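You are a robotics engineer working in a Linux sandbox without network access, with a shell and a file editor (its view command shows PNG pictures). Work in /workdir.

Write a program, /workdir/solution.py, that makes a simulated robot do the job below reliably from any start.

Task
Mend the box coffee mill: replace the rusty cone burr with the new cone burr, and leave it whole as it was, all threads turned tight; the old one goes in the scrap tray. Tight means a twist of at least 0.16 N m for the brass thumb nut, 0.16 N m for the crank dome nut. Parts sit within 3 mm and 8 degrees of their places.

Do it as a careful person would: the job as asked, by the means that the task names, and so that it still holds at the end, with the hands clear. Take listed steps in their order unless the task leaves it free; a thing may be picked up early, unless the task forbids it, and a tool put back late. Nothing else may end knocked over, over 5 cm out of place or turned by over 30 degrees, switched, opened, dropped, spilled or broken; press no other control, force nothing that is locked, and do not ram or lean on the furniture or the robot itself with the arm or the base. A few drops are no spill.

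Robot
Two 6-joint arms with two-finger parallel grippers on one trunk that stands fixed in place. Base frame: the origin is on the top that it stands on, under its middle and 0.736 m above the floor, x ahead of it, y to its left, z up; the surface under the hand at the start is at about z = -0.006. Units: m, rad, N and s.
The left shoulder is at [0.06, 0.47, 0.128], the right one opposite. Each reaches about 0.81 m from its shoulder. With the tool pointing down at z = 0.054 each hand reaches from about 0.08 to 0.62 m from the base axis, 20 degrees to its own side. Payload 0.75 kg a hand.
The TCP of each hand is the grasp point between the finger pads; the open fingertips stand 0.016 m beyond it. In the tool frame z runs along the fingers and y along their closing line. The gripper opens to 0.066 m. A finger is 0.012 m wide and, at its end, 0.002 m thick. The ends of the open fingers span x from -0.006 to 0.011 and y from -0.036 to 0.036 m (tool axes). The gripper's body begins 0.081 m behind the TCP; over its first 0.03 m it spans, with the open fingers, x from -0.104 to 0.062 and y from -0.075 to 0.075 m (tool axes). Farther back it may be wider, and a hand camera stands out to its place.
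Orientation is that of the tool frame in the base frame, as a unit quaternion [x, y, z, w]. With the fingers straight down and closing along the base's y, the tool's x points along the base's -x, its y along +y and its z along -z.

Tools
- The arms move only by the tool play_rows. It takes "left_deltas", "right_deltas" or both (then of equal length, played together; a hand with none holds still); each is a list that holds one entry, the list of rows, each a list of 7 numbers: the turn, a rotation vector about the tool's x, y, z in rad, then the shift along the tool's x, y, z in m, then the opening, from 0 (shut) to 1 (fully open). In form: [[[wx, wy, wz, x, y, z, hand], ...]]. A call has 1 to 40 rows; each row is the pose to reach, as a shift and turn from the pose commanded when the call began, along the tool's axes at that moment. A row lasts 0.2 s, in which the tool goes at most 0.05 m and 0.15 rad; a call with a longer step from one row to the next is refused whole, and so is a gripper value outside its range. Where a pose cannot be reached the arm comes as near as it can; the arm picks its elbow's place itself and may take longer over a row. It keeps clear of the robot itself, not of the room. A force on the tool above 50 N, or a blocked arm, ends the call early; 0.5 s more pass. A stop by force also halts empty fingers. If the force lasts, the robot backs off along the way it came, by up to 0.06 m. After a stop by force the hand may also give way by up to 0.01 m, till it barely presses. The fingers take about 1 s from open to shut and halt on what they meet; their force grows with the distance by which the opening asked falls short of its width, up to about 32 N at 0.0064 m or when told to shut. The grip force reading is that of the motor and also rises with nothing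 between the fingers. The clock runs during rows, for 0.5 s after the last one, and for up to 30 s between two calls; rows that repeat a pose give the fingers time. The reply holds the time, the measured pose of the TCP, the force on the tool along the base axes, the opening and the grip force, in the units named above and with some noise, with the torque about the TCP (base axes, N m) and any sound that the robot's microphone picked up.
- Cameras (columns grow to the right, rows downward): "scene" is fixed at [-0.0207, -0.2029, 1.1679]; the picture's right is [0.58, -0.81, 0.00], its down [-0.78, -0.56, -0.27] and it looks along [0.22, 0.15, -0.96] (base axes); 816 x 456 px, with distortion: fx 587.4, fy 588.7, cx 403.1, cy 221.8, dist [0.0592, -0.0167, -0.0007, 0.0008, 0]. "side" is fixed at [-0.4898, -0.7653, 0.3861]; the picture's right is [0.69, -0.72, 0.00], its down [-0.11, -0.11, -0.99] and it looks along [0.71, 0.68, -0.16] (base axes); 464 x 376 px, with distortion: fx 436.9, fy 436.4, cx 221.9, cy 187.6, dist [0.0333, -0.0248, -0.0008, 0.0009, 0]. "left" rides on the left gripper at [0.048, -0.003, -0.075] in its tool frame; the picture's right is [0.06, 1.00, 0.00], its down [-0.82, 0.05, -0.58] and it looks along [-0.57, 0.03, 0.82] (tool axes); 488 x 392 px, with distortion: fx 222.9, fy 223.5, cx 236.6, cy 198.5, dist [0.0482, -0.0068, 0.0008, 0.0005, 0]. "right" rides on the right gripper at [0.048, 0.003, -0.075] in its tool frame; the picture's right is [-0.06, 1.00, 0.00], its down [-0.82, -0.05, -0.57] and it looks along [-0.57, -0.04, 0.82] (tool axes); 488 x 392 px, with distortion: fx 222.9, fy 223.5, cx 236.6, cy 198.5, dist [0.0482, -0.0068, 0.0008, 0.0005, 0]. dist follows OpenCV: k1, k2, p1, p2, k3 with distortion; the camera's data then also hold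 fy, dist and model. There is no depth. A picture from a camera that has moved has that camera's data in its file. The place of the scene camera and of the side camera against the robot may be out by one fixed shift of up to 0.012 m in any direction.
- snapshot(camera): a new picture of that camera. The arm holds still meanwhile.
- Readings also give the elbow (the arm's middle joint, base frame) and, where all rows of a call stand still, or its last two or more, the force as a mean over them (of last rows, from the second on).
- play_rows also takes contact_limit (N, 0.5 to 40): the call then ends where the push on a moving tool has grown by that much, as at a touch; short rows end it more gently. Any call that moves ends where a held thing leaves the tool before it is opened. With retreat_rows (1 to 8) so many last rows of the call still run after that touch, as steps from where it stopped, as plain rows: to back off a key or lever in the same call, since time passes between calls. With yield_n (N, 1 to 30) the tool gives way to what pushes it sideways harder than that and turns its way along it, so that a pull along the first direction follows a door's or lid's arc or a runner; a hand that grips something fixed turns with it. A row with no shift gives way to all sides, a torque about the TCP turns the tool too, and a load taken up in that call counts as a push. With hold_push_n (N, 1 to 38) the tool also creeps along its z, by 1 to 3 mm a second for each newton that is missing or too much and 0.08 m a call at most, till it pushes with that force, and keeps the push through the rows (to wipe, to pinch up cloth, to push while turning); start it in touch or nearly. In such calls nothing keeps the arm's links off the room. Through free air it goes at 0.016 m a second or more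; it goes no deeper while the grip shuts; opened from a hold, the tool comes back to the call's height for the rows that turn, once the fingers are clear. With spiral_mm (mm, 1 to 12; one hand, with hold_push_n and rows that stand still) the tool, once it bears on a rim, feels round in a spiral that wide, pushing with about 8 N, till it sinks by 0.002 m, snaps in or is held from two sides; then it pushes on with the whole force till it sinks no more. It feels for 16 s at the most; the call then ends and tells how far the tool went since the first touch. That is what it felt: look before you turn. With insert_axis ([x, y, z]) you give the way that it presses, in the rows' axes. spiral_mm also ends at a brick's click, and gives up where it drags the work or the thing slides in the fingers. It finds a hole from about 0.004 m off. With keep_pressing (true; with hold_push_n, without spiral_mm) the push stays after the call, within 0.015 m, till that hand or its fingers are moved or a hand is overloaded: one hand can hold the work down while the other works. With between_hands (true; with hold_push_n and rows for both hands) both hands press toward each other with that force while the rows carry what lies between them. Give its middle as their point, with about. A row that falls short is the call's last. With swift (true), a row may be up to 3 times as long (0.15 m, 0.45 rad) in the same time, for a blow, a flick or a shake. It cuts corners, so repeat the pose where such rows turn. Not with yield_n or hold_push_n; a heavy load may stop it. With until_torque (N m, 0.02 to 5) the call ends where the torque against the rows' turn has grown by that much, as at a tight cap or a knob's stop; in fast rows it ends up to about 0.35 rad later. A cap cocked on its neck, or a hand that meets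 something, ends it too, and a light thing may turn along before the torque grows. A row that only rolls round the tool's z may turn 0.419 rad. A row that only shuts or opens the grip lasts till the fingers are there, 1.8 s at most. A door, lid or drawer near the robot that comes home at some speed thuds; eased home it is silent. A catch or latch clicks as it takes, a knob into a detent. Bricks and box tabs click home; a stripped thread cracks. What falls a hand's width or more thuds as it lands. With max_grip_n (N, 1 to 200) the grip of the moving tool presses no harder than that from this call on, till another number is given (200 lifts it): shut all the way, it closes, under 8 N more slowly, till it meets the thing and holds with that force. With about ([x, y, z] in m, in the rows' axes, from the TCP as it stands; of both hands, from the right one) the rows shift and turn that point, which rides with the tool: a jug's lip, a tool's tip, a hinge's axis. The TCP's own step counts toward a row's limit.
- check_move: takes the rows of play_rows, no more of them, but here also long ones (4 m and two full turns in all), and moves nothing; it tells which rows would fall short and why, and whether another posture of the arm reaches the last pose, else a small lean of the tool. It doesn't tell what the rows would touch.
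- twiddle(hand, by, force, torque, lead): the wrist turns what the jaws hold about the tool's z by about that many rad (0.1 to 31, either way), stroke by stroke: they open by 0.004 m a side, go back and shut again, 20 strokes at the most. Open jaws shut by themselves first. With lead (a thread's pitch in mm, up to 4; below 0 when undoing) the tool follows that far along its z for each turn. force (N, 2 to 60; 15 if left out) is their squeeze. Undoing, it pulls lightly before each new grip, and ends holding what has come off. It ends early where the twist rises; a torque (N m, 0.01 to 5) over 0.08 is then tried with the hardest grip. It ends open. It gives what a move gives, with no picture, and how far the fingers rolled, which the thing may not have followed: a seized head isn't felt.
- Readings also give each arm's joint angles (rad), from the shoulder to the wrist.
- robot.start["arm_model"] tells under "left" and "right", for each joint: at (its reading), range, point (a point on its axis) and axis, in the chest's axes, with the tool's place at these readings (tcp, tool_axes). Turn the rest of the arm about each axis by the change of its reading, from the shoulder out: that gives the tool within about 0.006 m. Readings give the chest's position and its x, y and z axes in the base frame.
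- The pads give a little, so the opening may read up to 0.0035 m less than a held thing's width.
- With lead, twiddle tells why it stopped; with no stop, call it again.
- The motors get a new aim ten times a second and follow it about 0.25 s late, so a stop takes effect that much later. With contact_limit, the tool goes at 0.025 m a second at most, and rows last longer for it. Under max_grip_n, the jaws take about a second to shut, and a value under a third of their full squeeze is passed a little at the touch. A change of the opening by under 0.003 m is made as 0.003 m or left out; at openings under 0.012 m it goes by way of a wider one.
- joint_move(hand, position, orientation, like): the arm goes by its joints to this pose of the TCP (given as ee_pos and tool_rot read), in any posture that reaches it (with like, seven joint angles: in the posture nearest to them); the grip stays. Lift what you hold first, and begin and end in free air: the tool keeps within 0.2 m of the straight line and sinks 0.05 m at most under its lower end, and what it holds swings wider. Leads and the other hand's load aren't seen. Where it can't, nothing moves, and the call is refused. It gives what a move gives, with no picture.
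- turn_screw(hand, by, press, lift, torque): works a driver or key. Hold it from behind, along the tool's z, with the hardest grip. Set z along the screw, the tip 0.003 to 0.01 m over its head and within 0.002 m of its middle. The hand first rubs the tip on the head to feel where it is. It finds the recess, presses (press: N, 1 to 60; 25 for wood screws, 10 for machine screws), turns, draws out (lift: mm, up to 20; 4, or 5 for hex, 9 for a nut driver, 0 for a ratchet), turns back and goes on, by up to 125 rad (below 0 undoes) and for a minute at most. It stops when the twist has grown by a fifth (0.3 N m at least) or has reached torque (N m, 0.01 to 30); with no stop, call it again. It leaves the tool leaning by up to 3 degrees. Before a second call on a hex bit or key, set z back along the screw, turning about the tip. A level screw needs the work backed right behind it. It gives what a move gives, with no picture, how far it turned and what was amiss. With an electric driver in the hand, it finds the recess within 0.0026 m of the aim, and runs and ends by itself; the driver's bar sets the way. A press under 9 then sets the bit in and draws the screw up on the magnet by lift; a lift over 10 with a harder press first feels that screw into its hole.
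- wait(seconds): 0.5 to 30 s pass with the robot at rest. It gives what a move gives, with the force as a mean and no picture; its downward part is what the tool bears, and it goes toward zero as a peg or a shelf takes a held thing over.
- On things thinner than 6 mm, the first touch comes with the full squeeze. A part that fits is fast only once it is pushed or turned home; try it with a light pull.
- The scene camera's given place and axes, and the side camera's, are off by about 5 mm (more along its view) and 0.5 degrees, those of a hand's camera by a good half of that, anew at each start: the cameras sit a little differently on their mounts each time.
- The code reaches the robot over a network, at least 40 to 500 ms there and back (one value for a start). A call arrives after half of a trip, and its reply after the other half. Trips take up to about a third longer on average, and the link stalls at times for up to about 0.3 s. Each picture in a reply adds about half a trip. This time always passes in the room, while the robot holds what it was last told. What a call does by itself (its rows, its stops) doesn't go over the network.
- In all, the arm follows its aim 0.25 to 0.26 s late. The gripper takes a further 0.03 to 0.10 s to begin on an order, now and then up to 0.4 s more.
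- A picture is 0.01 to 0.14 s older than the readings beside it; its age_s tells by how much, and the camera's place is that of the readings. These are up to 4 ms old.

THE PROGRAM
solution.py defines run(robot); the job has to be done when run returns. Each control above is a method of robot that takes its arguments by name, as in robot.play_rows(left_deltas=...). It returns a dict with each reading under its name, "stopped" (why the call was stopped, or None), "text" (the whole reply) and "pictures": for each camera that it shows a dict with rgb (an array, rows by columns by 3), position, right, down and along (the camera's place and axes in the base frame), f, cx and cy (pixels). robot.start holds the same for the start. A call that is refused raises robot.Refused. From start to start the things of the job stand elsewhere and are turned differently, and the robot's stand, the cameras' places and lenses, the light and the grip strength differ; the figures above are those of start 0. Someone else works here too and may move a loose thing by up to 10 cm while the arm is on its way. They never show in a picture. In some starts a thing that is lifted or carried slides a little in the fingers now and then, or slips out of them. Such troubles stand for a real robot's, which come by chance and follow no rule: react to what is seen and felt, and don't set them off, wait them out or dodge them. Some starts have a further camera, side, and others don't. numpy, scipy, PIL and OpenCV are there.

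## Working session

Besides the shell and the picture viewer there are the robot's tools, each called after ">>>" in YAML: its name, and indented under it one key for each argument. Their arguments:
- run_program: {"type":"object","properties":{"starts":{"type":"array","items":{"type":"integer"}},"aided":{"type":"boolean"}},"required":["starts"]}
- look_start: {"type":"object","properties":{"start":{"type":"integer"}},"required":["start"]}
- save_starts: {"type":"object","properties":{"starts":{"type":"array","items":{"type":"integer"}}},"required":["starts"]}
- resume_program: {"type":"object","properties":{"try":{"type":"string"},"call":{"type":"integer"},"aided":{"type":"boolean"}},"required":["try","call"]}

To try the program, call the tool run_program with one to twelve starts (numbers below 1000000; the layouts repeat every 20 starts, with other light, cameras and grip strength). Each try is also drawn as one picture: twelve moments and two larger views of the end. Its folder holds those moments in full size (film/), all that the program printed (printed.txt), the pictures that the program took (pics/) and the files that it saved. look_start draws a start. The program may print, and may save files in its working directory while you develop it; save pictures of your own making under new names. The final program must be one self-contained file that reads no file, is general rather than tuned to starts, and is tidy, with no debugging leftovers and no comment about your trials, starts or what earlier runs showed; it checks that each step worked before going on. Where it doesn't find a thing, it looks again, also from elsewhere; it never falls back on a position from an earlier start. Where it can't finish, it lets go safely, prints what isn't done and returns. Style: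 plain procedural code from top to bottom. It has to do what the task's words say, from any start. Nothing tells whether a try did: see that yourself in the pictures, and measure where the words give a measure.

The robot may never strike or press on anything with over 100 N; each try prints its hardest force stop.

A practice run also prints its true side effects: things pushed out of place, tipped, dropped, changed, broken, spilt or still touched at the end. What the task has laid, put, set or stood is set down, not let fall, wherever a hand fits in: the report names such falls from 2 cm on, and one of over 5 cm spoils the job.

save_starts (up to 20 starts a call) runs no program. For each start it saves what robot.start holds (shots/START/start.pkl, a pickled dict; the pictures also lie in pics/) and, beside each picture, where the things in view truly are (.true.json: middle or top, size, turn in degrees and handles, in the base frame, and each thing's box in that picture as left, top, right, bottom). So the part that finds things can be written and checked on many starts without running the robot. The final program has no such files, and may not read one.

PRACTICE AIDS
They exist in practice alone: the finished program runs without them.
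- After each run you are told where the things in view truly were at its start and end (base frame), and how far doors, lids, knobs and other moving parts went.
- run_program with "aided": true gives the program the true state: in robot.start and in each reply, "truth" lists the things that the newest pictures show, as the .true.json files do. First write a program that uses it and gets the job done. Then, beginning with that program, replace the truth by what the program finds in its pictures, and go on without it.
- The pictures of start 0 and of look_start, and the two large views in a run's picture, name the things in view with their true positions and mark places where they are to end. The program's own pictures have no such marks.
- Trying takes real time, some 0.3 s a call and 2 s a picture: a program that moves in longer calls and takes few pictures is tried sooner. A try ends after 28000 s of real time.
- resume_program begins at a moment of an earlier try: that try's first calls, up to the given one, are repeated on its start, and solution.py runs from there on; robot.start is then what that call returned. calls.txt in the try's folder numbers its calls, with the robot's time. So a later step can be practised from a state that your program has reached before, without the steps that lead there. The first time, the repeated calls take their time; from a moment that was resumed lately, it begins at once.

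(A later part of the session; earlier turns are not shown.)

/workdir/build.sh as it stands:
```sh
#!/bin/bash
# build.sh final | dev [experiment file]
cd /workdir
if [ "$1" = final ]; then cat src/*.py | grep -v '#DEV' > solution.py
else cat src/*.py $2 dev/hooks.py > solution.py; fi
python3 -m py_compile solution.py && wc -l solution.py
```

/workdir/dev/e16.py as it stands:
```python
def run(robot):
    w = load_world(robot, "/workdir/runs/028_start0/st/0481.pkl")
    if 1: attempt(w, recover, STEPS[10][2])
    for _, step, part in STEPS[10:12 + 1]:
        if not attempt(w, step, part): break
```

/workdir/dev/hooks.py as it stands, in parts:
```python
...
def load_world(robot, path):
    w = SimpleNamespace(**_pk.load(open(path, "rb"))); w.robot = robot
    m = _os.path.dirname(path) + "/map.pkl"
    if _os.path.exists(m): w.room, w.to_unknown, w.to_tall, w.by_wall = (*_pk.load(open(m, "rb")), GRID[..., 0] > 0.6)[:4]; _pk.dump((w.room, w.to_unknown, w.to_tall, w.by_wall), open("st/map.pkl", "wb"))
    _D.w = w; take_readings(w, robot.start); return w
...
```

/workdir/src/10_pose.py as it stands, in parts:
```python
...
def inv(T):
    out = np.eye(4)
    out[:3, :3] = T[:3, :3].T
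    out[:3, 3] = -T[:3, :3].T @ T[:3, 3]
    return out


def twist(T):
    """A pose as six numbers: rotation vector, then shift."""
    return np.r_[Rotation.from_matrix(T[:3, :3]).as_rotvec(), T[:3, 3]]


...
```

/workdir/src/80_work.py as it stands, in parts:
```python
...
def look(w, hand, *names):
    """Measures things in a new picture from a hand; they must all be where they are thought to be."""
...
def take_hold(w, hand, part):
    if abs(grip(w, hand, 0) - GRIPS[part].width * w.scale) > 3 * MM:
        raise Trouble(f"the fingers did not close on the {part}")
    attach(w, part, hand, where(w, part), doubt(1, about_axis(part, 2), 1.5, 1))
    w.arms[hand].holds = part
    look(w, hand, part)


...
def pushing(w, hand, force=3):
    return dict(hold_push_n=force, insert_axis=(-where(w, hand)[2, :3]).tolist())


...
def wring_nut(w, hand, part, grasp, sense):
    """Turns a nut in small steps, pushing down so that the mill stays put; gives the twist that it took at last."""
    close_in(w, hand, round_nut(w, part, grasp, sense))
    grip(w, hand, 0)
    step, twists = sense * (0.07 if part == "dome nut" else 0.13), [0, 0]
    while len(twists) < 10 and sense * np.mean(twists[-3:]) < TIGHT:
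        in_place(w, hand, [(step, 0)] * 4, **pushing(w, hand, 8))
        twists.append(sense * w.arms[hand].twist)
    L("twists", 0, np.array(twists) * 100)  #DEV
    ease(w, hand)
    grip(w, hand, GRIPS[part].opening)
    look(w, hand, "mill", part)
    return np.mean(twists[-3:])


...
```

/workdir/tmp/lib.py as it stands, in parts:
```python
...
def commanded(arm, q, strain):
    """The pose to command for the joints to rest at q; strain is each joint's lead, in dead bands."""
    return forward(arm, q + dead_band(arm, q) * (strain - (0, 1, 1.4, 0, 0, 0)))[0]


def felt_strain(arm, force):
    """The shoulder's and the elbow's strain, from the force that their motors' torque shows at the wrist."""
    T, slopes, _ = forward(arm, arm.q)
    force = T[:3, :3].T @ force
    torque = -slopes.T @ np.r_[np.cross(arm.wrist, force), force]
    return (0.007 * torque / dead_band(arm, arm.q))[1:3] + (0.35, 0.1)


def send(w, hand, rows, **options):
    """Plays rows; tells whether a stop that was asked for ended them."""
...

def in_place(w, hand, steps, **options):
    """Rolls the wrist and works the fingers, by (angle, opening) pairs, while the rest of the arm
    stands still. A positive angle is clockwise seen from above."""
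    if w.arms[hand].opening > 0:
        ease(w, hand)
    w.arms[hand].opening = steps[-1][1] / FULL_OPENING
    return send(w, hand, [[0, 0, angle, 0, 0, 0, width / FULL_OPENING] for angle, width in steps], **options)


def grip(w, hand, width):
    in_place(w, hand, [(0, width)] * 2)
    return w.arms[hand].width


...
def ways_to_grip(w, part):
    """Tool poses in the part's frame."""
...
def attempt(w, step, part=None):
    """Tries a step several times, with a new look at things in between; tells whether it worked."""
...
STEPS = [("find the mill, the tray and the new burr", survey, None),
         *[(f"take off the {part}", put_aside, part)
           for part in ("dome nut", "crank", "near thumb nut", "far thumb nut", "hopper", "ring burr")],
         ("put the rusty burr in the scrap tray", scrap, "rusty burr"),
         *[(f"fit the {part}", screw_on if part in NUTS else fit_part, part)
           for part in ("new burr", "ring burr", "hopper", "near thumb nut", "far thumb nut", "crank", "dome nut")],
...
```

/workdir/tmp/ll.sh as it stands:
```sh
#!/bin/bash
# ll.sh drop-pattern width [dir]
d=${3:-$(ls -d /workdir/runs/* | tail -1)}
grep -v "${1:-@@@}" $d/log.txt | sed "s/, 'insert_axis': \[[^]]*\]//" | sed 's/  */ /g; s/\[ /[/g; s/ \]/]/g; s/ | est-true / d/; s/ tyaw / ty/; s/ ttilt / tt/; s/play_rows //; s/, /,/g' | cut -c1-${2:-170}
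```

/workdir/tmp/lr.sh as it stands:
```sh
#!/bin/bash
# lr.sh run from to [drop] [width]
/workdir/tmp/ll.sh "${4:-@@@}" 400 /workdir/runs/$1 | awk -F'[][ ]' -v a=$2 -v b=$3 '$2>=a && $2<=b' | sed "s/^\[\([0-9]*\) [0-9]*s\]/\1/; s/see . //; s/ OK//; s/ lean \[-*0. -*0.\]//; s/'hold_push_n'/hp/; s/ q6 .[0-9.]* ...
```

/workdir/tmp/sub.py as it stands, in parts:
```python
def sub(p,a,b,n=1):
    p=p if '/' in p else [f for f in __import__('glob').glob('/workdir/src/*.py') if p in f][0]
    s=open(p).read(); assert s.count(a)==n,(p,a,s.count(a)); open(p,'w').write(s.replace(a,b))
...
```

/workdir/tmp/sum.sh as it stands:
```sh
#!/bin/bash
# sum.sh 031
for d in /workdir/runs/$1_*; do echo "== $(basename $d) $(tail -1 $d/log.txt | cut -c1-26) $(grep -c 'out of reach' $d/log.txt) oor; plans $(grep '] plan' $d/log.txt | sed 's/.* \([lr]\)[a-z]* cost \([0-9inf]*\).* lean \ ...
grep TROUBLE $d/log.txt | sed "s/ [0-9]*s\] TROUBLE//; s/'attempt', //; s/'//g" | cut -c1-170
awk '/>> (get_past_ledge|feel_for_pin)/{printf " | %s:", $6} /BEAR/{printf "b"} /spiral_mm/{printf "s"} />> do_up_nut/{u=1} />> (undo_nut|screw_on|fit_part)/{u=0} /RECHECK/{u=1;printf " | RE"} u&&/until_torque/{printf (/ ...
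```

View /workdir/tmp/v.png

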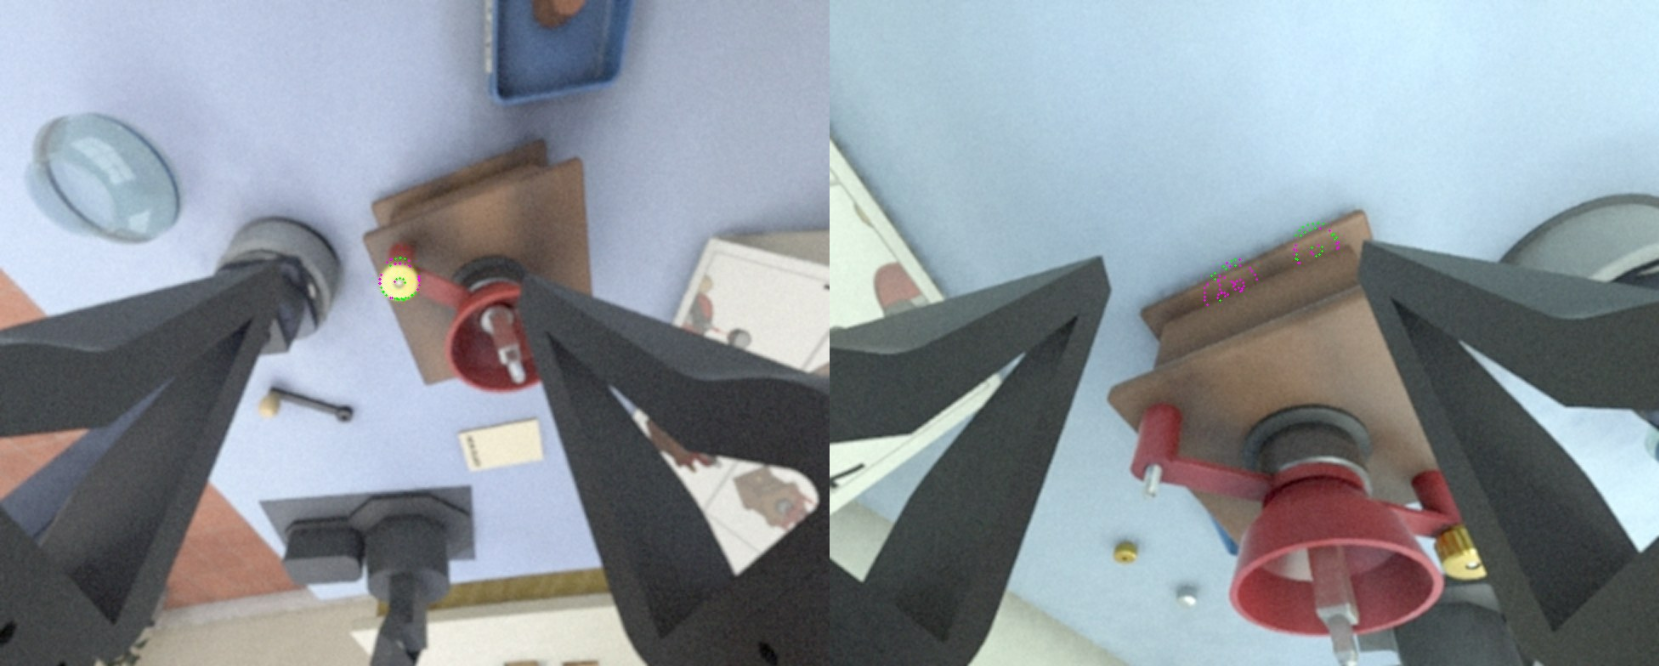

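```bash
cd /workdir; grep -H "slipped out" runs/*/log.txt | cut -c1-170; tmp/lr.sh 033_start41 222 250 "" 170 | cut -c1-200; grep -n "plan" runs/033_start41/log.txt | cut -c1-150 | sed -n 11,13p
```

```text
runs/028_start0/log.txt:[478 1028s] TROUBLE the hopper has slipped out of the fingers ['attempt', 'fit_part', 'slide_on', 'travel', 'play', 'send']
runs/028_start2/log.txt:[390 865s] TROUBLE the new burr has slipped out of the fingers ['attempt', 'fit_part', 'slide_on', 'travel', 'play', 'send']
runs/028_start3/log.txt:[507 1089s] TROUBLE the hopper has slipped out of the fingers ['attempt', 'fit_part', 'slide_on', 'travel', 'play', 'send']
runs/031_start10/log.txt:[128 345s] TROUBLE the crank has slipped out of the fingers ['attempt', 'put_aside', 'set_down', 'move', 'play', 'send']
runs/033_start41/log.txt:[228 616s] TROUBLE the near thumb nut has slipped out of the fingers ['attempt', 'put_aside', 'set_down', 'travel', 'play', 'send']
runs/033_start42/log.txt:[340 788s] TROUBLE the ring burr has slipped out of the fingers ['attempt', 'put_aside', 'pick_up', 'lift_off', 'move', 'play', 'send']
222 . l 2 [0. 0. 0. 0. 0. 0.] p [182.8 22.4 156.7] F [1.3,-4.5,0.8] Tz 0.05 w 0.0249 
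223 near thumb nut 0.65 chi 1.0 rel 0.1d [-0.1 0.4 7.5] tilt 0.8 d[0.5 2.1 -2.9] ty-40.0 tt0
223 >> lift_off left near thumb nut
224 . l 2 [-0.1 -1.8 -0.9 -0.5 -1.6 -14.9] p [182.4 24. 164.1] F [0.2,-3.2,-5.6] Tz 0.03 w 0.0249 
225 guess l mill 0.47 chi 0.1 [236. -34.3 -5.5] yaw -5.1 lean [0. 0.1] s 1.048 d[1. 3. -2.7] ty-95.0 tt0
225 mill 0.46 chi 0.8 [236. -34. -5.6] yaw -5.1 s 1.048 d[1. 3. -2.9] ty-95.0 tt0
226 . l 2 [0.4 0.2 -0.7 -1.5 -0.2 -6.9] p [182.2 22.3 171.9] F [0.3,-1.3,-5.1] Tz -0.01 w 0.0249 
227 guess l mill 0.49 chi 0.1 [235.9 -34. -5.4] yaw -5.1 lean [-0. 0.2] s 1.048 d[0.9 3.3 -2.7] ty-95.0 tt0
227 mill 0.50 chi 0.7 [235.9 -33.6 -5.6] yaw -5.1 s 1.048 d[0.9 3.4 -2.9] ty-95.0 tt0
227 >> set_down left near thumb nut table
228 . l 28 [0.3 1.2 85.9 111.2 88.4 67.] p [176.2 44.5 253.7] F [-2.6,7.7,-4.9] Tz 0.03 w 0.0 !{ row 6: the held thing left the tool; the commanded pose is now the measur
228 TROUBLE the near thumb nut has slipped out of the fingers ['attempt','put_aside','set_down','travel','play','send']
228 >> recover near thumb nut
228 >> clear_hands
229 . l 2 [0. 0. 0. 0. 0. 0.] p [176.7 44.1 253.7] F [1.3,-1.8,1.3] Tz -0.03 w 0.0139 
230 . l 22 [-1.5 -2.6 -52.2 275.7 278.1 -86.7] p [237.5 436.8 325.6] F [4.0,-1.4,3.9] Tz 0.01 w 0.0139 
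231 >> find_again mill
232 . r 22 [0.7 2.8 -80. 5.1 375. 69.1] p [237.3 -61.9 267.5] F [-5.5,-9.9,-5.4] Tz -0.01 w 0.0655 
233 mill 0.58 chi 1.0 [236.6 -33.5 -5.6] yaw -5.0 s 1.048 d[1.6 3.5 -2.9] ty-95.0 tt0
233 >> find_again near thumb nut
234 . r 22 [-0.8 -2.4 80.2 371.5 -63.9 -58.7] p [225.3 -437.1 323.6] F [4.8,1.1,5.1] Tz -0.01 w 0.0655 
235 . l 23 [1.5 2.9 78.5 69.5 -331. 202.3] p [165.8 94.4 139.1] F [-0.3,-1.4,3.9] Tz 0.0 w 0.0661 
236 near thumb nut NO 0.08 chi 0.7 rel -2.4d [-6.5 20.1 -127.8] tilt 0.0 d[-5.5 23.8 -154.3] ty-38.0 tt1
236 >> find near thumb nut
237 . l 23 [-1.2 -2.8 -79.1 317. 124.1 -198.6] p [234.8 436.9 323.1] F [4.0,-0.9,3.4] Tz 0.02 w 0.0661 
238 sighting near thumb nut 0.20 [171.6 -25.5 -5.2] yaw 0.0
239 . r 26 [2.8 2.1 -18.3 76.7 386. 206.8] p [154.1 -40.2 141.9] F [0.2,1.8,3.7] Tz -0.02 w 0.0655 
240 near thumb nut NO 0.16 chi 0.0 [171.4 -25.7 -5.6] yaw 0.0 d[-13.6 -48.7 -154.3] ty-38.0 tt1
240 near thumb nut NO 0.17 chi 0.2 [168.9 -26.4 -5.6] yaw 0.0 d[-16.1 -49.4 -154.3] ty-38.0 tt1
240 sighting near thumb nut 0.00 [336. -78. -5.6] yaw 0.0
240 sighting near thumb nut 0.00 [272. 52. -5.6] yaw 0.0
240 sighting near thumb nut 0.00 [340. 430. -5.6] yaw 0.0
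241 . r 19 [-1.7 -1.1 -21.4 43.8 -259.2 -175.4] p [198.3 -297.6 311.2] F [3.7,5.6,5.2] Tz -0.07 w 0.0655 
242 sighting near thumb nut 0.00 [348. 8. -5.6] yaw 0.0
242 sighting near thumb nut 0.00 [352. 34. -5.6] yaw 0.0
243 . r 10 [0.7 1.2 -40.3 24.5 136.8 4.7] p [93.5 -210.5 313.3] F [-0.5,-6.8,-4.2] Tz -0.01 w 0.0655 
244 sighting near thumb nut 0.42 [-59. 275. -5.5] yaw 0.0
245 . r 20 [-1.3 -3.3 80. 196.8 -178. -14.7] p [229.8 -435.5 322.9] F [5.1,1.0,4.7] Tz -0.03 w 0.0655 
246 . l 29 [3.3 4.9 139. 258.7 -116.9 189.] p [-21.6 313. 139.] F [-0.5,0.1,3.0] Tz 0.01 w 0.0661 
247 near thumb nut 0.40 chi 0.3 [-57.5 284.8 -5.5] yaw 0.0 d[-242.5 261.8 -154.2] ty-38.0 tt1
247 near thumb nut NO 0.00 chi 0.0 [-57.5 284.8 -5.5] yaw 0.0 d[-242.5 261.8 -154.2] ty-38.0 tt1
247 >> put_aside near thumb nut
247 >> put_aside far thumb nut
248 . l 29 [-3.4 -4.6 -139. 270.5 72. -199.4] p [238.7 434.9 318.8] F [-1.9,0.0,-4.7] Tz 0.02 w 0.0661 
249 plan far thumb nut table right cost 16.9 other 21.5 heading 130 lean 0 (array([1. ,0.3,1.5,-0. ,1.4,-1.2]),np.float64(0.0))
250 . r 28 [-0.9 3.3 -129.4 -47.8 331.1 110.2] p [285.7 -101.8 231.2] F [1.8,1.5,4.1] Tz 0.02 w 0.0336 
690:[514 1275s] plan hopper mill left cost 10.2 other 20.2 heading 28 lean 16 (array([1.1, 0.1, 2. , 0.2, 1.2, 1.5]), np.float64(0.0))
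756:[556 1347s] plan near thumb nut mill left cost 87.6 other inf heading -15 lean 0 (array([ 2.1, -0.2,  2.5,  0. ,  0.8,  1.9]), np.float64(0.0))
857:[631 1561s] plan far thumb nut mill right cost 10.0 other 39.1 heading 60 lean 0 (array([ 1.8, -0.1,  2.5,  0. ,  0.8,  0.7]), np.float64(0.0))
```

```bash
cd /workdir; grep "near thumb nut" runs/033_start41/log.txt | sed -n '$p' | cut -c1-200; cat src/20_model.py; cat tmp/mk.sh; cat tmp/sub.py tmp/ed.py
```

```text
[629 1554s] see l near thumb nut OK  0.63 chi 0.4  rel -44.0d [ 0.   0.  -3.8] tilt 0.0  | est-true [ 0.8  1.7 -6.6] tyaw 149.0 ttilt 180
# ---------------------------------------------------------------- shapes
# In millimetres, for a mill 150 mm wide; the true size is measured. A part's
# frame lies on its bore at its lowest point.

ROOM, WOOD, RED, BRASS, IRON, STEEL, BEECH, RUST, BLUE, MIRROR = range(10)

# Mean and spread of (red - green, green - blue, log brightness) for each stuff.
TONES = np.array([
    [[-.03, -.03, 5.9], [.06, .06, .6]],
    [[.10, .02, 5.2], [.06, .05, .6]],
    [[.36, -.01, 5.1], [.14, .05, .6]],
    [[.09, .25, 5.7], [.07, .10, .6]],
    [[.00, -.02, 4.9], [.04, .04, .6]],
    [[-.01, -.03, 5.7], [.06, .06, .7]],
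    [[.09, .08, 6.0], [.05, .05, .5]],
    [[.17, .06, 5.1], [.08, .06, .6]],
    [[-.12, -.16, 5.3], [.06, .07, .6]],
    [[.03, .02, 5.5], [.15, .15, 1.]]])


def lathe(stuff, profile, at=(0, 0)):
    """An upright solid of revolution from (radius, height) pairs."""
    profile = np.array(profile, float)
    radius, heights = profile[:, 0].max(), profile[:, 1]
    return dict(stuff=stuff, profile=profile, frame=pose((*at, 0)),
                low=np.array([-radius, -radius, heights.min() - 0.01]),
                high=np.array([radius, radius, heights.max() + 0.01]))


def block(stuff, low, high, rounding=0.0):
    return dict(stuff=stuff, frame=np.eye(4), rounding=rounding,
                low=np.array(low, float), high=np.array(high, float))


def tray_shape(x, y):
    """An open tray, from half its length and half its width."""
    walls = [((-x, -y), (3.4 - x, y)), ((x - 3.4, -y), (x, y)), ((-x, -y), (x, 3.4 - y)), ((-x, y - 3.4), (x, y))]
    return [block(BLUE, (1 - x, 1 - y, 0), (x - 1, y - 1, 3.5))] + [block(BLUE, (*a, 0), (*b, 27.5)) for a, b in walls]


STUD = 75 / 2 ** 0.5
CONE = [(0, 0), (15.4, 0), (15, 7), (11, 20), (11, 30), (10.4, 31), (0, 31)]
THUMB_NUT = [lathe(MIRROR, [(0, 0), (6.5, 0), (6.5, 4.7), (12.55, 4.7), (12.55, 13)]),
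             lathe(BRASS, [(12.55, 13), (11.6, 14), (3.3, 14), (3.3, 0)])]
SHAPES = {
    "mill": [block(WOOD, (-75, -75, 78), (75, 75, 92), 5),
             block(WOOD, (-75, -75, 0), (75, 75, 14), 5),
             block(WOOD, (-62, -62, 10), (62, 62, 82), 1),
             lathe(IRON, [(33.2, 92), (33.2, 96), (0, 96)]),
             block(STEEL, (-6, -6, 96), (6, 6, 165)),
             block(STEEL, (-4, -4, 165), (4, 4, 176)),
             lathe(STEEL, [(2.9, 176), (2.9, 188.2), (0, 188.2)]),
             lathe(STEEL, [(2.9, 92), (2.9, 133.7), (0, 133.7)], (STUD, -STUD)),
             lathe(STEEL, [(2.9, 92), (2.9, 133.7), (0, 133.7)], (-STUD, STUD))],
    "rusty burr": [lathe(RUST, CONE)],
    "new burr": [lathe(MIRROR, CONE)],
    "ring burr": [lathe(STEEL, [(17, 0), (26, 0), (25.6, 22), (11.8, 22), (17, 0.1)])],
    "hopper": [lathe(RED, [(16, 26), (24.2, 26), (24.2, 31.7), (20.8, 31.7), (33.8, 47.5), (39, 65.7),
                           (35.8, 65.7), (31, 47.5), (16.4, 31)]),
               block(RED, (22, -8, 26), (75, 8, 29.5)),
               block(RED, (-75, -8, 26), (-22, 8, 29.5)),
               lathe(RED, [(0, 0.4), (9.4, 0.4), (9.4, 30), (0, 30)], (75, 0)),
               lathe(RED, [(0, 0.4), (9.4, 0.4), (9.4, 30), (0, 30)], (-75, 0))],
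    "near thumb nut": THUMB_NUT,
    "far thumb nut": THUMB_NUT,
    "crank": [lathe(IRON, [(0, 0), (11, 0), (11, 12), (0, 12)]),
              block(IRON, (8, -6, 0), (97, 6, 7.5)),
              lathe(BEECH, [(5.5, 7.5), (12.4, 27.7), (10, 35), (5, 39), (0, 39)], (90, 0))],
    "dome nut": [lathe(MIRROR, [(0, 0), (8.3, 0), (8.3, 3.5), (12.65, 3.5), (12.65, 12), (0, 18.5)])],
    "tray": tray_shape(54, 42),
}

# Where each part belongs, in the mill's frame (the drawer faces its -x).
SEATS = {
    "rusty burr": upright((0, 0, 0.096)),
    "new burr": upright((0, 0, 0.096)),
    "ring burr": upright((0, 0, 0.096)),
    "hopper": upright((0, 0, 0.092), -45 * DEG),
    "near thumb nut": upright((-STUD * MM, STUD * MM, 0.122)),
    "far thumb nut": upright((STUD * MM, -STUD * MM, 0.122)),
    "crank": upright((0, 0, 0.166), np.pi),
    "dome nut": upright((0, 0, 0.178)),
}

# A finger's outline as its camera sees it (tool axes; y from the pad), from
# the outer knuckle over the tip to the root of the pad.
FINGER = np.array([(24, 70, -42), (23, 27, -40), (19, 25, -37), (8.42, 1.38, 16), (8.2, 0.1, 16),
                   (-1.3, -0.1, 16), (-21.63, 5.59, -40), (-32.5, 8.6, -70)]) * MM

# Balls that cover the fingers, the rail, the cameras and the wrist: centre in
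# tool axes, radius, and the side whose finger carries the ball.
HAND_BALLS = np.array([(3, 2, 10, 5, 1), (3, -2, 10, 5, -1), (1, 7, -14, 10, 1), (1, -7, -14, 10, -1),
                       (0, 15, -42, 20, 1), (0, -15, -42, 20, -1), (0, 48, -100, 34, 0), (0, -48, -100, 34, 0),
                       (-76, 0, -108, 34, 0), (45, 0, -90, 22, 0), (0, 0, -150, 42, 0)]) * (MM, MM, MM, MM, 1)


#!/bin/bash
# mk.sh run call first last [recover]
cat > /workdir/dev/e16.py <<X
def run(robot):
    w = load_world(robot, "/workdir/runs/$1/st/$(printf %04d $2).pkl")
    if ${5:-0}: attempt(w, recover, STEPS[$3][2])
    for _, step, part in STEPS[$3:$4 + 1]:
        if not attempt(w, step, part): break
X
cd /workdir; ./build.sh dev dev/e16.py
def sub(p,a,b,n=1):
    p=p if '/' in p else [f for f in __import__('glob').glob('/workdir/src/*.py') if p in f][0]
    s=open(p).read(); assert s.count(a)==n,(p,a,s.count(a)); open(p,'w').write(s.replace(a,b))
def put(name,text):
    "replace a whole top-level function"
    import re,glob
    for p in glob.glob('/workdir/src/*.py'):
        s=open(p).read(); m=re.search(r'^def %s\(.*?(?=^\S|\Z)'%name,s,re.S|re.M)
        if m:
            open(p,'w').write(s[:m.start()]+(text.strip('\n')+('\n\n\n' if name!='run' else '\n') if text else '')+s[m.end():]); return
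    raise KeyError(name)
from sub import *
sub('80_','range(52, 62, 2) for y in range(41, 51, 2)','range(49, 59, 2) for y in range(38, 48, 2)')
sub('20_','tray_shape(56, 45)','tray_shape(54, 42)')
```

```bash
cd /workdir; cp -r src tmp/src_033; cat src/10_pose.py; cd tmp; cat > ed.py <<'E'
from sub import *
sub('50_','''def in_place(''','''def press(w, hand, force):
    """Leads the shoulder and the elbow so that the hand presses straight down, and stays so."""
    arm = w.arms[hand]
    aim = commanded(arm, arm.q, arm.strain)
    arm.strain = np.r_[0, felt_strain(arm, (0, 0, force)), 0, 0, 0]
    send(w, hand, [[*twist(inv(aim) @ commanded(arm, arm.q, arm.strain)), arm.opening]] * 2)


def in_place(''')
sub('80_','''    grip(w, hand, 0)
    step,''','''    grip(w, hand, 0)
    press(w, hand, 12)
    step,''')
sub('80_','[(step, 0)] * 4, **pushing(w, hand, 8))','[(step, 0)] * 4)')
E
python3 ed.py; cd ..; cat > dev/e17.py <<'E'
def run(robot):
    w = load_world(robot, "/workdir/runs/033_start46/st/0664.pkl")
    part, hand = "near thumb nut", "left"; grasp = ways_to_grip(w, part)[0]
    look(w, hand, "mill", part)
    for sense in (1, 1, 1, -1, -1, 1, 1, 1): wring_nut(w, hand, part, grasp, sense)
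    for _, step, part in STEPS[12:]:
        if not attempt(w, step, part): break
E
./build.sh dev dev/e17.py
```

```text
# ---------------------------------------------------------------- poses

def pose(place=(0, 0, 0), turn=(0, 0, 0)):
    T = np.eye(4)
    T[:3, :3] = cv2.Rodrigues(np.array(turn, float))[0]
    T[:3, 3] = place
    return T


def upright(place, yaw=0.0):
    return pose(place, (0, 0, yaw))


def raised(T, height):
    return pose((0, 0, height)) @ T


def inv(T):
    out = np.eye(4)
    out[:3, :3] = T[:3, :3].T
    out[:3, 3] = -T[:3, :3].T @ T[:3, 3]
    return out


def twist(T):
    """A pose as six numbers: rotation vector, then shift."""
    return np.r_[Rotation.from_matrix(T[:3, :3]).as_rotvec(), T[:3, 3]]


def untwist(six):
    return pose(six[3:], six[:3])


def apply(T, points):
    return np.asarray(points) @ T[:3, :3].T + T[:3, 3]


def adjoint(T):
    """Carries a small twist from the frame T into the frame that T is given in."""
    R = T[:3, :3]
    return np.block([[R, np.zeros((3, 3))], [np.cross(T[:3, 3], R.T).T, R]])


def from_axes(axes, place):
    return pose(place, Rotation.from_matrix(np.array(axes).T).as_rotvec())


def wrap(angle):
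    return (angle + np.pi) % (2 * np.pi) - np.pi


def yaw_of(T):
    return np.arctan2(T[1, 0], T[0, 0])


def tilt_of(T):
    return np.arccos(np.clip(T[2, 2], -1, 1))


def pointing_down(place, heading, ahead=0.0, aside=0.0):
    """A tool pose whose camera faces the heading; the fingers lean ahead and to the left."""
    lean = pose(turn=(0, -ahead, 0)) @ pose(turn=(aside, 0, 0))
    return upright(place, heading) @ lean @ np.diag([-1.0, 1, -1, 1])


def lean_of(tool):
    return np.pi - tilt_of(tool)


def heading_of(tool):
    return np.arctan2(-tool[0, 1], tool[1, 1])


1787 solution.py
```

>>> resume_program:
  try: "033_start46"
  call: 664
  aided: true

```text
start 46: the program ran to its end; ended at 2712 s after 766 calls; force stops 0; side effects: cm box was pushed out of place; picture: runs/034_start46/film.png
truly, at the start (base frame, m): new cone burr middle [0.364, 0.114, 0.014], turned -139.0 degrees; ring burr middle [0.176, 0.0, 0.102], turned -81.0 degrees; bean hopper middle [0.176, 0.0, 0.12], turned -36.0 degrees; mill crank middle [0.133, -0.006, 0.178], turned -171.0 degrees; brass thumb nut middle [0.118, 0.043, 0.125], turned -48.0 degrees; brass thumb nut middle [0.234, -0.042, 0.123], turned -81.0 degrees; crank dome nut middle [0.176, 0.0, 0.18], turned -81.0 degrees; rusty cone burr middle [0.176, 0.0, 0.107], turned -81.0 degrees; scrap top [0.233, 0.167, 0.003], turned -90.0 degrees; box coffee mill middle [0.176, 0.0, 0.09], turned -81.0 degrees; scrap tray middle [0.233, 0.167, 0.013], turned -90.0 degrees; box mill drawer middle [0.162, -0.002, 0.027], slid to 0.0 (shut 0.0, open 0.072); coffee mill leaflet middle [0.464, -0.236, 0.134], turned -94.0 degrees; burr card middle [0.209, -0.278, 0.001], turned -81.0 degrees
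truly, at the end (base frame, m): new cone burr middle [0.233, -0.005, 0.107], turned 126.0 degrees; ring burr middle [0.233, -0.004, 0.102], turned -146.0 degrees; bean hopper middle [0.233, -0.005, 0.12], turned -100.0 degrees; mill crank middle [0.207, 0.031, 0.178], turned 126.0 degrees; brass thumb nut middle [0.245, 0.067, 0.123], turned -6.0 degrees; brass thumb nut middle [0.222, -0.076, 0.123], turned 20.0 degrees; crank dome nut middle [0.233, -0.004, 0.18], turned -9.0 degrees; rusty cone burr middle [0.235, 0.171, 0.018], turned -16.0 degrees; scrap top [0.234, 0.173, 0.003], turned -91.0 degrees; burr card middle [0.209, -0.278, 0.001], turned -81.0 degrees; coffee mill leaflet middle [0.464, -0.236, 0.134], turned -94.0 degrees; scrap tray middle [0.234, 0.173, 0.013], turned -91.0 degrees
truly, parts that move: box mill drawer slides from 0 (shut) to 72 (open) mm: 0 at the start, 0 to 0 on the way, 0 at the end
Trouble: the mill is not where it was expected
```

```bash
cd /workdir; tmp/sum.sh 034; tmp/lr.sh 034_start46 0 70 "" 130
```

```text
== 034_start46 [766 2712s] real 2535.4078 0 oor; plans l11 r18 r7 l7 
[284 the mill is not where it was expected [screw_on, do_up_nut, wring_nut, look]
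 | far:s.......! 0 [0 3 5 3 2 4 4 4 7]..! 0 [0 2 8 8 8 11 12 17 20] 0 [0 32 2 29 24 15 -0 1 41] 0 [0 1 16 30 -0 6 33 24 21] 0 [0 21 22 22 10 20 25 19 11] 0 [0 22 30 33 26 24 26 -6 15] | far:s.........! 0 [0 -1 9 10 8 15 16 18 16] 0 [0 10 5 9 27 27 23 21 7] 0 [0 28 24 9 21 27 30 12 11] 0 [0 18 32 20 13 5 11 35 35] 0 [0 -1 13 24 27 8 20 31 36] 0 [0 2 -10 22 34 30 11 26 38] 0 [0 5 1 10 24 26 17 1 16]! 0 [0 14 3 10 33 32 12 16 29] 0 [0 22 19 13 25 30 22 10 8] 0 [0 16 9 -0 27 31 31 19 23] 0 [0 20 14 7 14 36 24 17 23] 0 [0 16 27 5 -2 29 36 29] | crank:s | dome:s..........! 0 [0 13 7 4 -2 2 12 16 25] 0 [0 19 17 21 8 5 -13 -1 34]! 0 [0 12 35 37 33]
1 mill 0.58 chi 1.3 [180.1 4.3 0.7] yaw 10.4 s 0.963 d[-0.9 -0.7 1.3] ty-81.0 tt0
1 near thumb nut 0.59 chi 2.0 rel -14.1d [0. 0. -0.1] tilt 0.0 d[-1.8 -1.1 1.7] ty133.0 tt0
1 >> wring_nut left near thumb nut 1
2 . l 7 [-0.7 -0.6 -51.6 -1. 2.4 0.8] p [117. 38.7 135.5] F [0.7,-6.6,0.2] Tz -0.01 w 0.0341 
3 . l 2 [0. 0. 0. 0. 0. 0.] p [116.9 39. 135.5] F [0.9,-6.5,0.8] Tz 0.01 w 0.0231 
4 . l 2 [-3. -1.8 0.2 -2.7 5.8 24.9] p [116.7 39. 135.2] F [1.2,-6.4,22.3] Tz -0.04 w 0.0231 
5 . l 4 [0. 0. 7.4 0. 0. 0.] p [117. 38.9 132.8] F [0.5,-3.7,18.5] Tz 0.03 w 0.0229 
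6 . l 4 [0. 0. 7.4 0. 0. 0.] p [117.8 39. 131.9] F [0.3,1.6,16.9] Tz 0.11 w 0.0222 
7 . l 4 [0. 0. 7.4 0. 0. 0.] p [118.4 39.2 131.9] F [-0.3,1.4,15.4] Tz 0.24 w 0.022 
8 . l 4 [0. 0. 7.4 0. 0. 0.] p [118.8 38.9 131.9] F [-0.7,4.1,14.2] Tz 0.29 w 0.0222 
9 . l 4 [0. 0. 7.4 0. 0. 0.] p [119.2 38.7 132.1] F [0.6,-5.8,18.2] Tz 0.37 w 0.0222 
10 . l 4 [0. 0. 7.4 0. 0. 0.] p [119.6 38.3 132.] F [-0.4,0.8,14.5] Tz 0.29 w 0.0222 
10 twists 0 [0. 0. 3. 11. 24.1 28.9 37.2 28.9]
11 . l 1 [4.8 -0.8 -0. -1.4 -7.5 -32.6] p [119.7 38.1 132.] F [1.0,-8.8,-6.9] Tz 0.2 w 0.0222 
12 . l 2 [0. 0. 0. 0. 0. 0.] p [118.6 38. 137.8] F [0.4,-4.5,-2.5] Tz 0.0 w 0.0343 
13 mill 0.65 chi 0.7 [180.2 4.8 0.6] yaw 10.3 s 0.963 d[0.2 -0.2 1.3] ty-81.0 tt0
13 near thumb nut 0.59 chi 1.8 rel -14.1d [0. 0. -0.1] tilt 0.0 d[-1.7 -0.6 1.7] ty110.0 tt0
13 >> wring_nut left near thumb nut 1
14 . l 6 [-1.3 0.1 -44.7 1.5 1.9 7.4] p [116.4 38. 138.5] F [0.2,5.0,-1.3] Tz -0.01 w 0.0343 
15 . l 2 [0. 0. 0. 0. 0. 0.] p [116. 38.3 138.5] F [-1.4,7.6,0.3] Tz -0.02 w 0.022 
16 . l 2 [-2.4 -1.8 0.2 -4.6 5.8 19.1] p [115.7 38.3 138.3] F [0.0,-4.6,17.7] Tz 0.05 w 0.022 
17 . l 4 [0. 0. 7.4 0. 0. 0.] p [116.2 38.5 136.5] F [-1.0,-2.0,16.8] Tz 0.24 w 0.022 
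18 . l 4 [0. 0. 7.4 0. 0. 0.] p [115.7 38.2 135.6] F [-0.3,-2.3,16.1] Tz 0.38 w 0.0224 
19 . l 4 [0. 0. 7.4 0. 0. 0.] p [114.2 37.8 134.7] F [-1.1,-1.8,14.5] Tz 0.29 w 0.0229 
20 . l 4 [0. 0. 7.4 0. 0. 0.] p [112.4 37.9 133.8] F [-0.8,-8.2,15.7] Tz 0.08 w 0.0222 
21 . l 4 [0. 0. 7.4 0. 0. 0.] p [111.2 38.3 133.4] F [-2.2,-0.5,13.7] Tz 0.22 w 0.0218 
22 . l 4 [0. 0. 7.4 0. 0. 0.] p [109.5 39.1 132.6] F [-2.6,0.9,12.2] Tz 0.07 w 0.0213 
23 . l 4 [0. 0. 7.4 0. 0. 0.] p [108. 40.1 132.] F [-3.3,0.6,14.9] Tz -0.05 w 0.02 
24 . l 4 [0. 0. 7.4 0. 0. 0.] p [105.9 42.1 129.9] F [-4.4,3.1,14.7] Tz 0.12 w 0.018 
24 twists 0 [0. 0. 24. 37.8 29.3 8.4 21.6 6.9 -5. 11.8]
25 . l 1 [4.1 -1.9 0. -2.4 -5.7 -30.2] p [106.2 40.4 131.6] F [-2.4,-1.1,-8.2] Tz 0.04 w 0.0178 
26 . l 2 [0. 0. 0. 0. 0. 0.] p [114.3 38.5 138.3] F [0.2,-2.3,-3.2] Tz 0.03 w 0.0339 
27 mill 0.52 chi 2.0 [180.4 3.8 0.6] yaw 10.6 s 0.963 d[0.4 -0.2 1.3] ty-80.0 tt0
27 near thumb nut 0.58 chi 2.6 rel -14.1d [0. 0. -0.3] tilt 0.0 d[-1.1 -0.9 1.4] ty107.0 tt0
27 >> wring_nut left near thumb nut 1
28 . l 8 [-0.3 -0.9 -59.8 -2.8 0.9 7.6] p [117.4 36.4 138.8] F [0.4,-3.0,0.1] Tz -0.03 w 0.0339 
29 . l 2 [0. 0. 0. 0. 0. 0.] p [115. 37.3 138.2] F [0.4,-3.3,0.6] Tz -0.06 w 0.0224 
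30 . l 2 [-3.4 -2.1 0.2 -4. 7.7 24.5] p [114.9 37.3 137.8] F [0.2,-6.5,22.6] Tz -0.05 w 0.0224 
31 . l 4 [0. 0. 7.4 0. 0. 0.] p [115.4 37.1 136.1] F [0.3,-8.7,20.4] Tz 0.22 w 0.022 
32 . l 4 [0. 0. 7.4 0. 0. 0.] p [115.3 37.1 135.9] F [-1.6,-5.7,17.7] Tz 0.43 w 0.022 
33 . l 4 [0. 0. 7.4 0. 0. 0.] p [115.1 37. 135.7] F [-1.3,-6.9,17.3] Tz 0.53 w 0.0222 
33 twists 0 [0. 0. 22.1 43.1 53.1]
34 . l 1 [5.1 1.3 -0. 2.4 -10.1 -34.1] p [116.9 38.1 136.5] F [-1.1,3.7,-8.8] Tz 0.21 w 0.0222 
35 . l 2 [0. 0. 0. 0. 0. 0.] p [116.5 33.5 142.9] F [0.6,-6.5,-1.6] Tz -0.02 w 0.0341 
36 mill 0.65 chi 1.3 [180. 5.1 0.5] yaw 10.1 s 0.963 d[0. 0.1 1.2] ty-81.0 tt0
36 near thumb nut 0.54 chi 1.1 rel -14.1d [0. 0. -0.3] tilt 0.0 d[-1.5 -0.3 1.4] ty96.0 tt0
36 >> wring_nut left near thumb nut -1
37 . l 9 [-3.9 1. 69.7 -3.1 6.2 17.2] p [120. 38.8 136.3] F [-1.0,1.6,2.0] Tz 0.02 w 0.0341 
38 . l 1 [1.6 -2.1 -0.1 2.8 -3.6 -9.2] p [115.9 37.7 136.2] F [1.8,-11.0,0.5] Tz -0.01 w 0.0341 
39 . l 1 [-0.9 0.4 0.2 -1.4 2.6 3.1] p [116.5 39. 135.9] F [0.0,3.1,-2.7] Tz 0.0 w 0.0341 
40 . l 2 [0. 0. 0. 0. 0. 0.] p [115.8 38.7 135.8] F [0.0,-3.1,-0.1] Tz 0.0 w 0.022 
41 . l 2 [-1.8 3.2 0. 7. 3.1 24.9] p [115.7 38.7 135.6] F [-1.9,6.8,19.7] Tz 0.09 w 0.022 
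42 . l 4 [0. 0. -7.4 0. 0. 0.] p [116. 38.5 133.4] F [-0.5,0.5,21.3] Tz -0.21 w 0.022 
43 . l 4 [0. 0. -7.4 0. 0. 0.] p [114.9 39.3 131.4] F [0.0,-0.8,19.8] Tz -0.27 w 0.0227 
44 . l 4 [0. 0. -7.4 0. 0. 0.] p [114.1 39.7 130.6] F [-0.9,-0.1,18.0] Tz -0.25 w 0.0229 
45 . l 4 [0. 0. -7.4 0. 0. 0.] p [111.3 40.6 128.1] F [-2.5,-1.7,16.0] Tz -0.09 w 0.022 
46 . l 4 [0. 0. -7.4 0. 0. 0.] p [109.7 40.3 127.5] F [-1.1,-2.2,14.8] Tz -0.18 w 0.0213 
47 . l 4 [0. 0. -7.4 0. 0. 0.] p [108.5 39.9 126.6] F [-1.6,-2.3,12.6] Tz -0.17 w 0.0211 
48 . l 4 [0. 0. -7.4 0. 0. 0.] p [106.9 38.9 126.5] F [-3.8,-4.2,12.3] Tz 0.01 w 0.0198 
49 . l 4 [0. 0. -7.4 0. 0. 0.] p [105.6 37.5 126.3] F [-3.0,-7.6,12.0] Tz 0.0 w 0.0185 
49 twists 0 [0. 0. 21.1 27.1 25. 9. 17.9 16.9 -0.7 0.1]
50 . l 1 [3.6 0.1 -0. 0. -7.9 -23.5] p [106.8 38.9 126.4] F [-3.2,2.2,-1.9] Tz 0.02 w 0.0183 
51 . l 2 [0. 0. 0. 0. 0. 0.] p [116.2 39.9 127.8] F [0.4,-2.0,-4.5] Tz 0.0 w 0.0341 
52 mill 0.61 chi 2.3 [180.7 6.2 0.5] yaw 8.9 s 0.963 d[-0.3 0.2 1.2] ty-82.0 tt0
52 near thumb nut 0.55 chi 1.8 rel -14.1d [0. 0. -0.2] tilt 0.0 d[-1.3 -0.9 1.6] ty98.0 tt0
52 >> wring_nut left near thumb nut -1
53 . l 11 [1.4 -0.9 60.5 -4.9 0.6 -25.7] p [120.7 39.9 154.8] F [1.1,-4.5,-2.4] Tz 0.04 w 0.0341 
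54 . l 3 [-0.5 2.1 0.5 6.3 -1.8 30.9] p [118.2 40.9 137.4] F [0.8,-1.7,3.7] Tz -0.04 w 0.0341 
55 . l 1 [0.3 -0.8 -0.1 -1.5 0.2 -6.8] p [117.9 41.1 138.8] F [-1.2,6.5,-2.8] Tz -0.05 w 0.0341 
56 . l 2 [0. 0. 0. 0. 0. 0.] p [117.8 41.1 138.8] F [-0.5,5.4,0.2] Tz 0.12 w 0.0222 
57 . l 2 [-1.8 2.9 0.1 7.9 4.4 21.4] p [117.6 41.1 138.7] F [-1.1,2.6,17.5] Tz 0.11 w 0.0222 
58 . l 4 [0. 0. -7.4 0. 0. 0.] p [117.6 41.2 136.8] F [0.8,-2.6,18.0] Tz -0.11 w 0.022 
59 . l 4 [0. 0. -7.4 0. 0. 0.] p [117.2 41.5 135.3] F [1.1,-4.9,20.5] Tz -0.27 w 0.0222 
60 . l 4 [0. 0. -7.4 0. 0. 0.] p [116.2 42.4 134.1] F [0.3,-0.6,18.1] Tz -0.26 w 0.0227 
61 . l 4 [0. 0. -7.4 0. 0. 0.] p [112.5 43.3 130.9] F [-2.8,2.9,12.2] Tz -0.07 w 0.0216 
62 . l 4 [0. 0. -7.4 0. 0. 0.] p [110.8 43.1 130.4] F [-2.4,-2.0,12.7] Tz -0.21 w 0.0209 
63 . l 4 [0. 0. -7.4 0. 0. 0.] p [109.4 42.8 129.8] F [-2.1,-0.2,13.2] Tz -0.29 w 0.0207 
64 . l 4 [0. 0. -7.4 0. 0. 0.] p [107.3 41.7 129.8] F [-4.5,-3.9,10.1] Tz 0.05 w 0.0189 
65 . l 4 [0. 0. -7.4 0. 0. 0.] p [106. 40.1 129.2] F [-1.9,-8.0,9.5] Tz -0.01 w 0.0174 
65 twists 0 [0. 0. 11. 27. 26. 7. 20.8 28.9 -5.2 1.1]
66 . l 1 [2.9 0. -0. -0. -7. -18.2] p [108.2 42.7 130.1] F [-3.6,8.5,-0.4] Tz 0.01 w 0.0172 
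67 . l 2 [0. 0. 0. 0. 0. 0.] p [117.1 42.6 130.8] F [-1.2,1.3,-2.4] Tz 0.01 w 0.0341 
68 mill 0.62 chi 2.6 [181.4 7.7 0.5] yaw 7.6 s 0.963 d[-0.6 -0.3 1.2] ty-83.0 tt0
68 near thumb nut 0.54 chi 1.8 rel -14.1d [0. 0. -0.2] tilt 0.0 d[-1.6 -0.9 1.6] ty99.0 tt0
68 >> wring_nut left near thumb nut 1
69 . l 6 [1.8 0.3 -31.3 -6. -0.1 -28.3] p [122.8 42.7 154.5] F [-1.0,-0.4,-4.2] Tz 0.0 w 0.0341 
70 . l 3 [-2.1 -0.9 0.2 2.2 7.1 30.6] p [119.6 45.1 137.] F [0.4,-1.3,3.4] Tz -0.04 w 0.0341 
```

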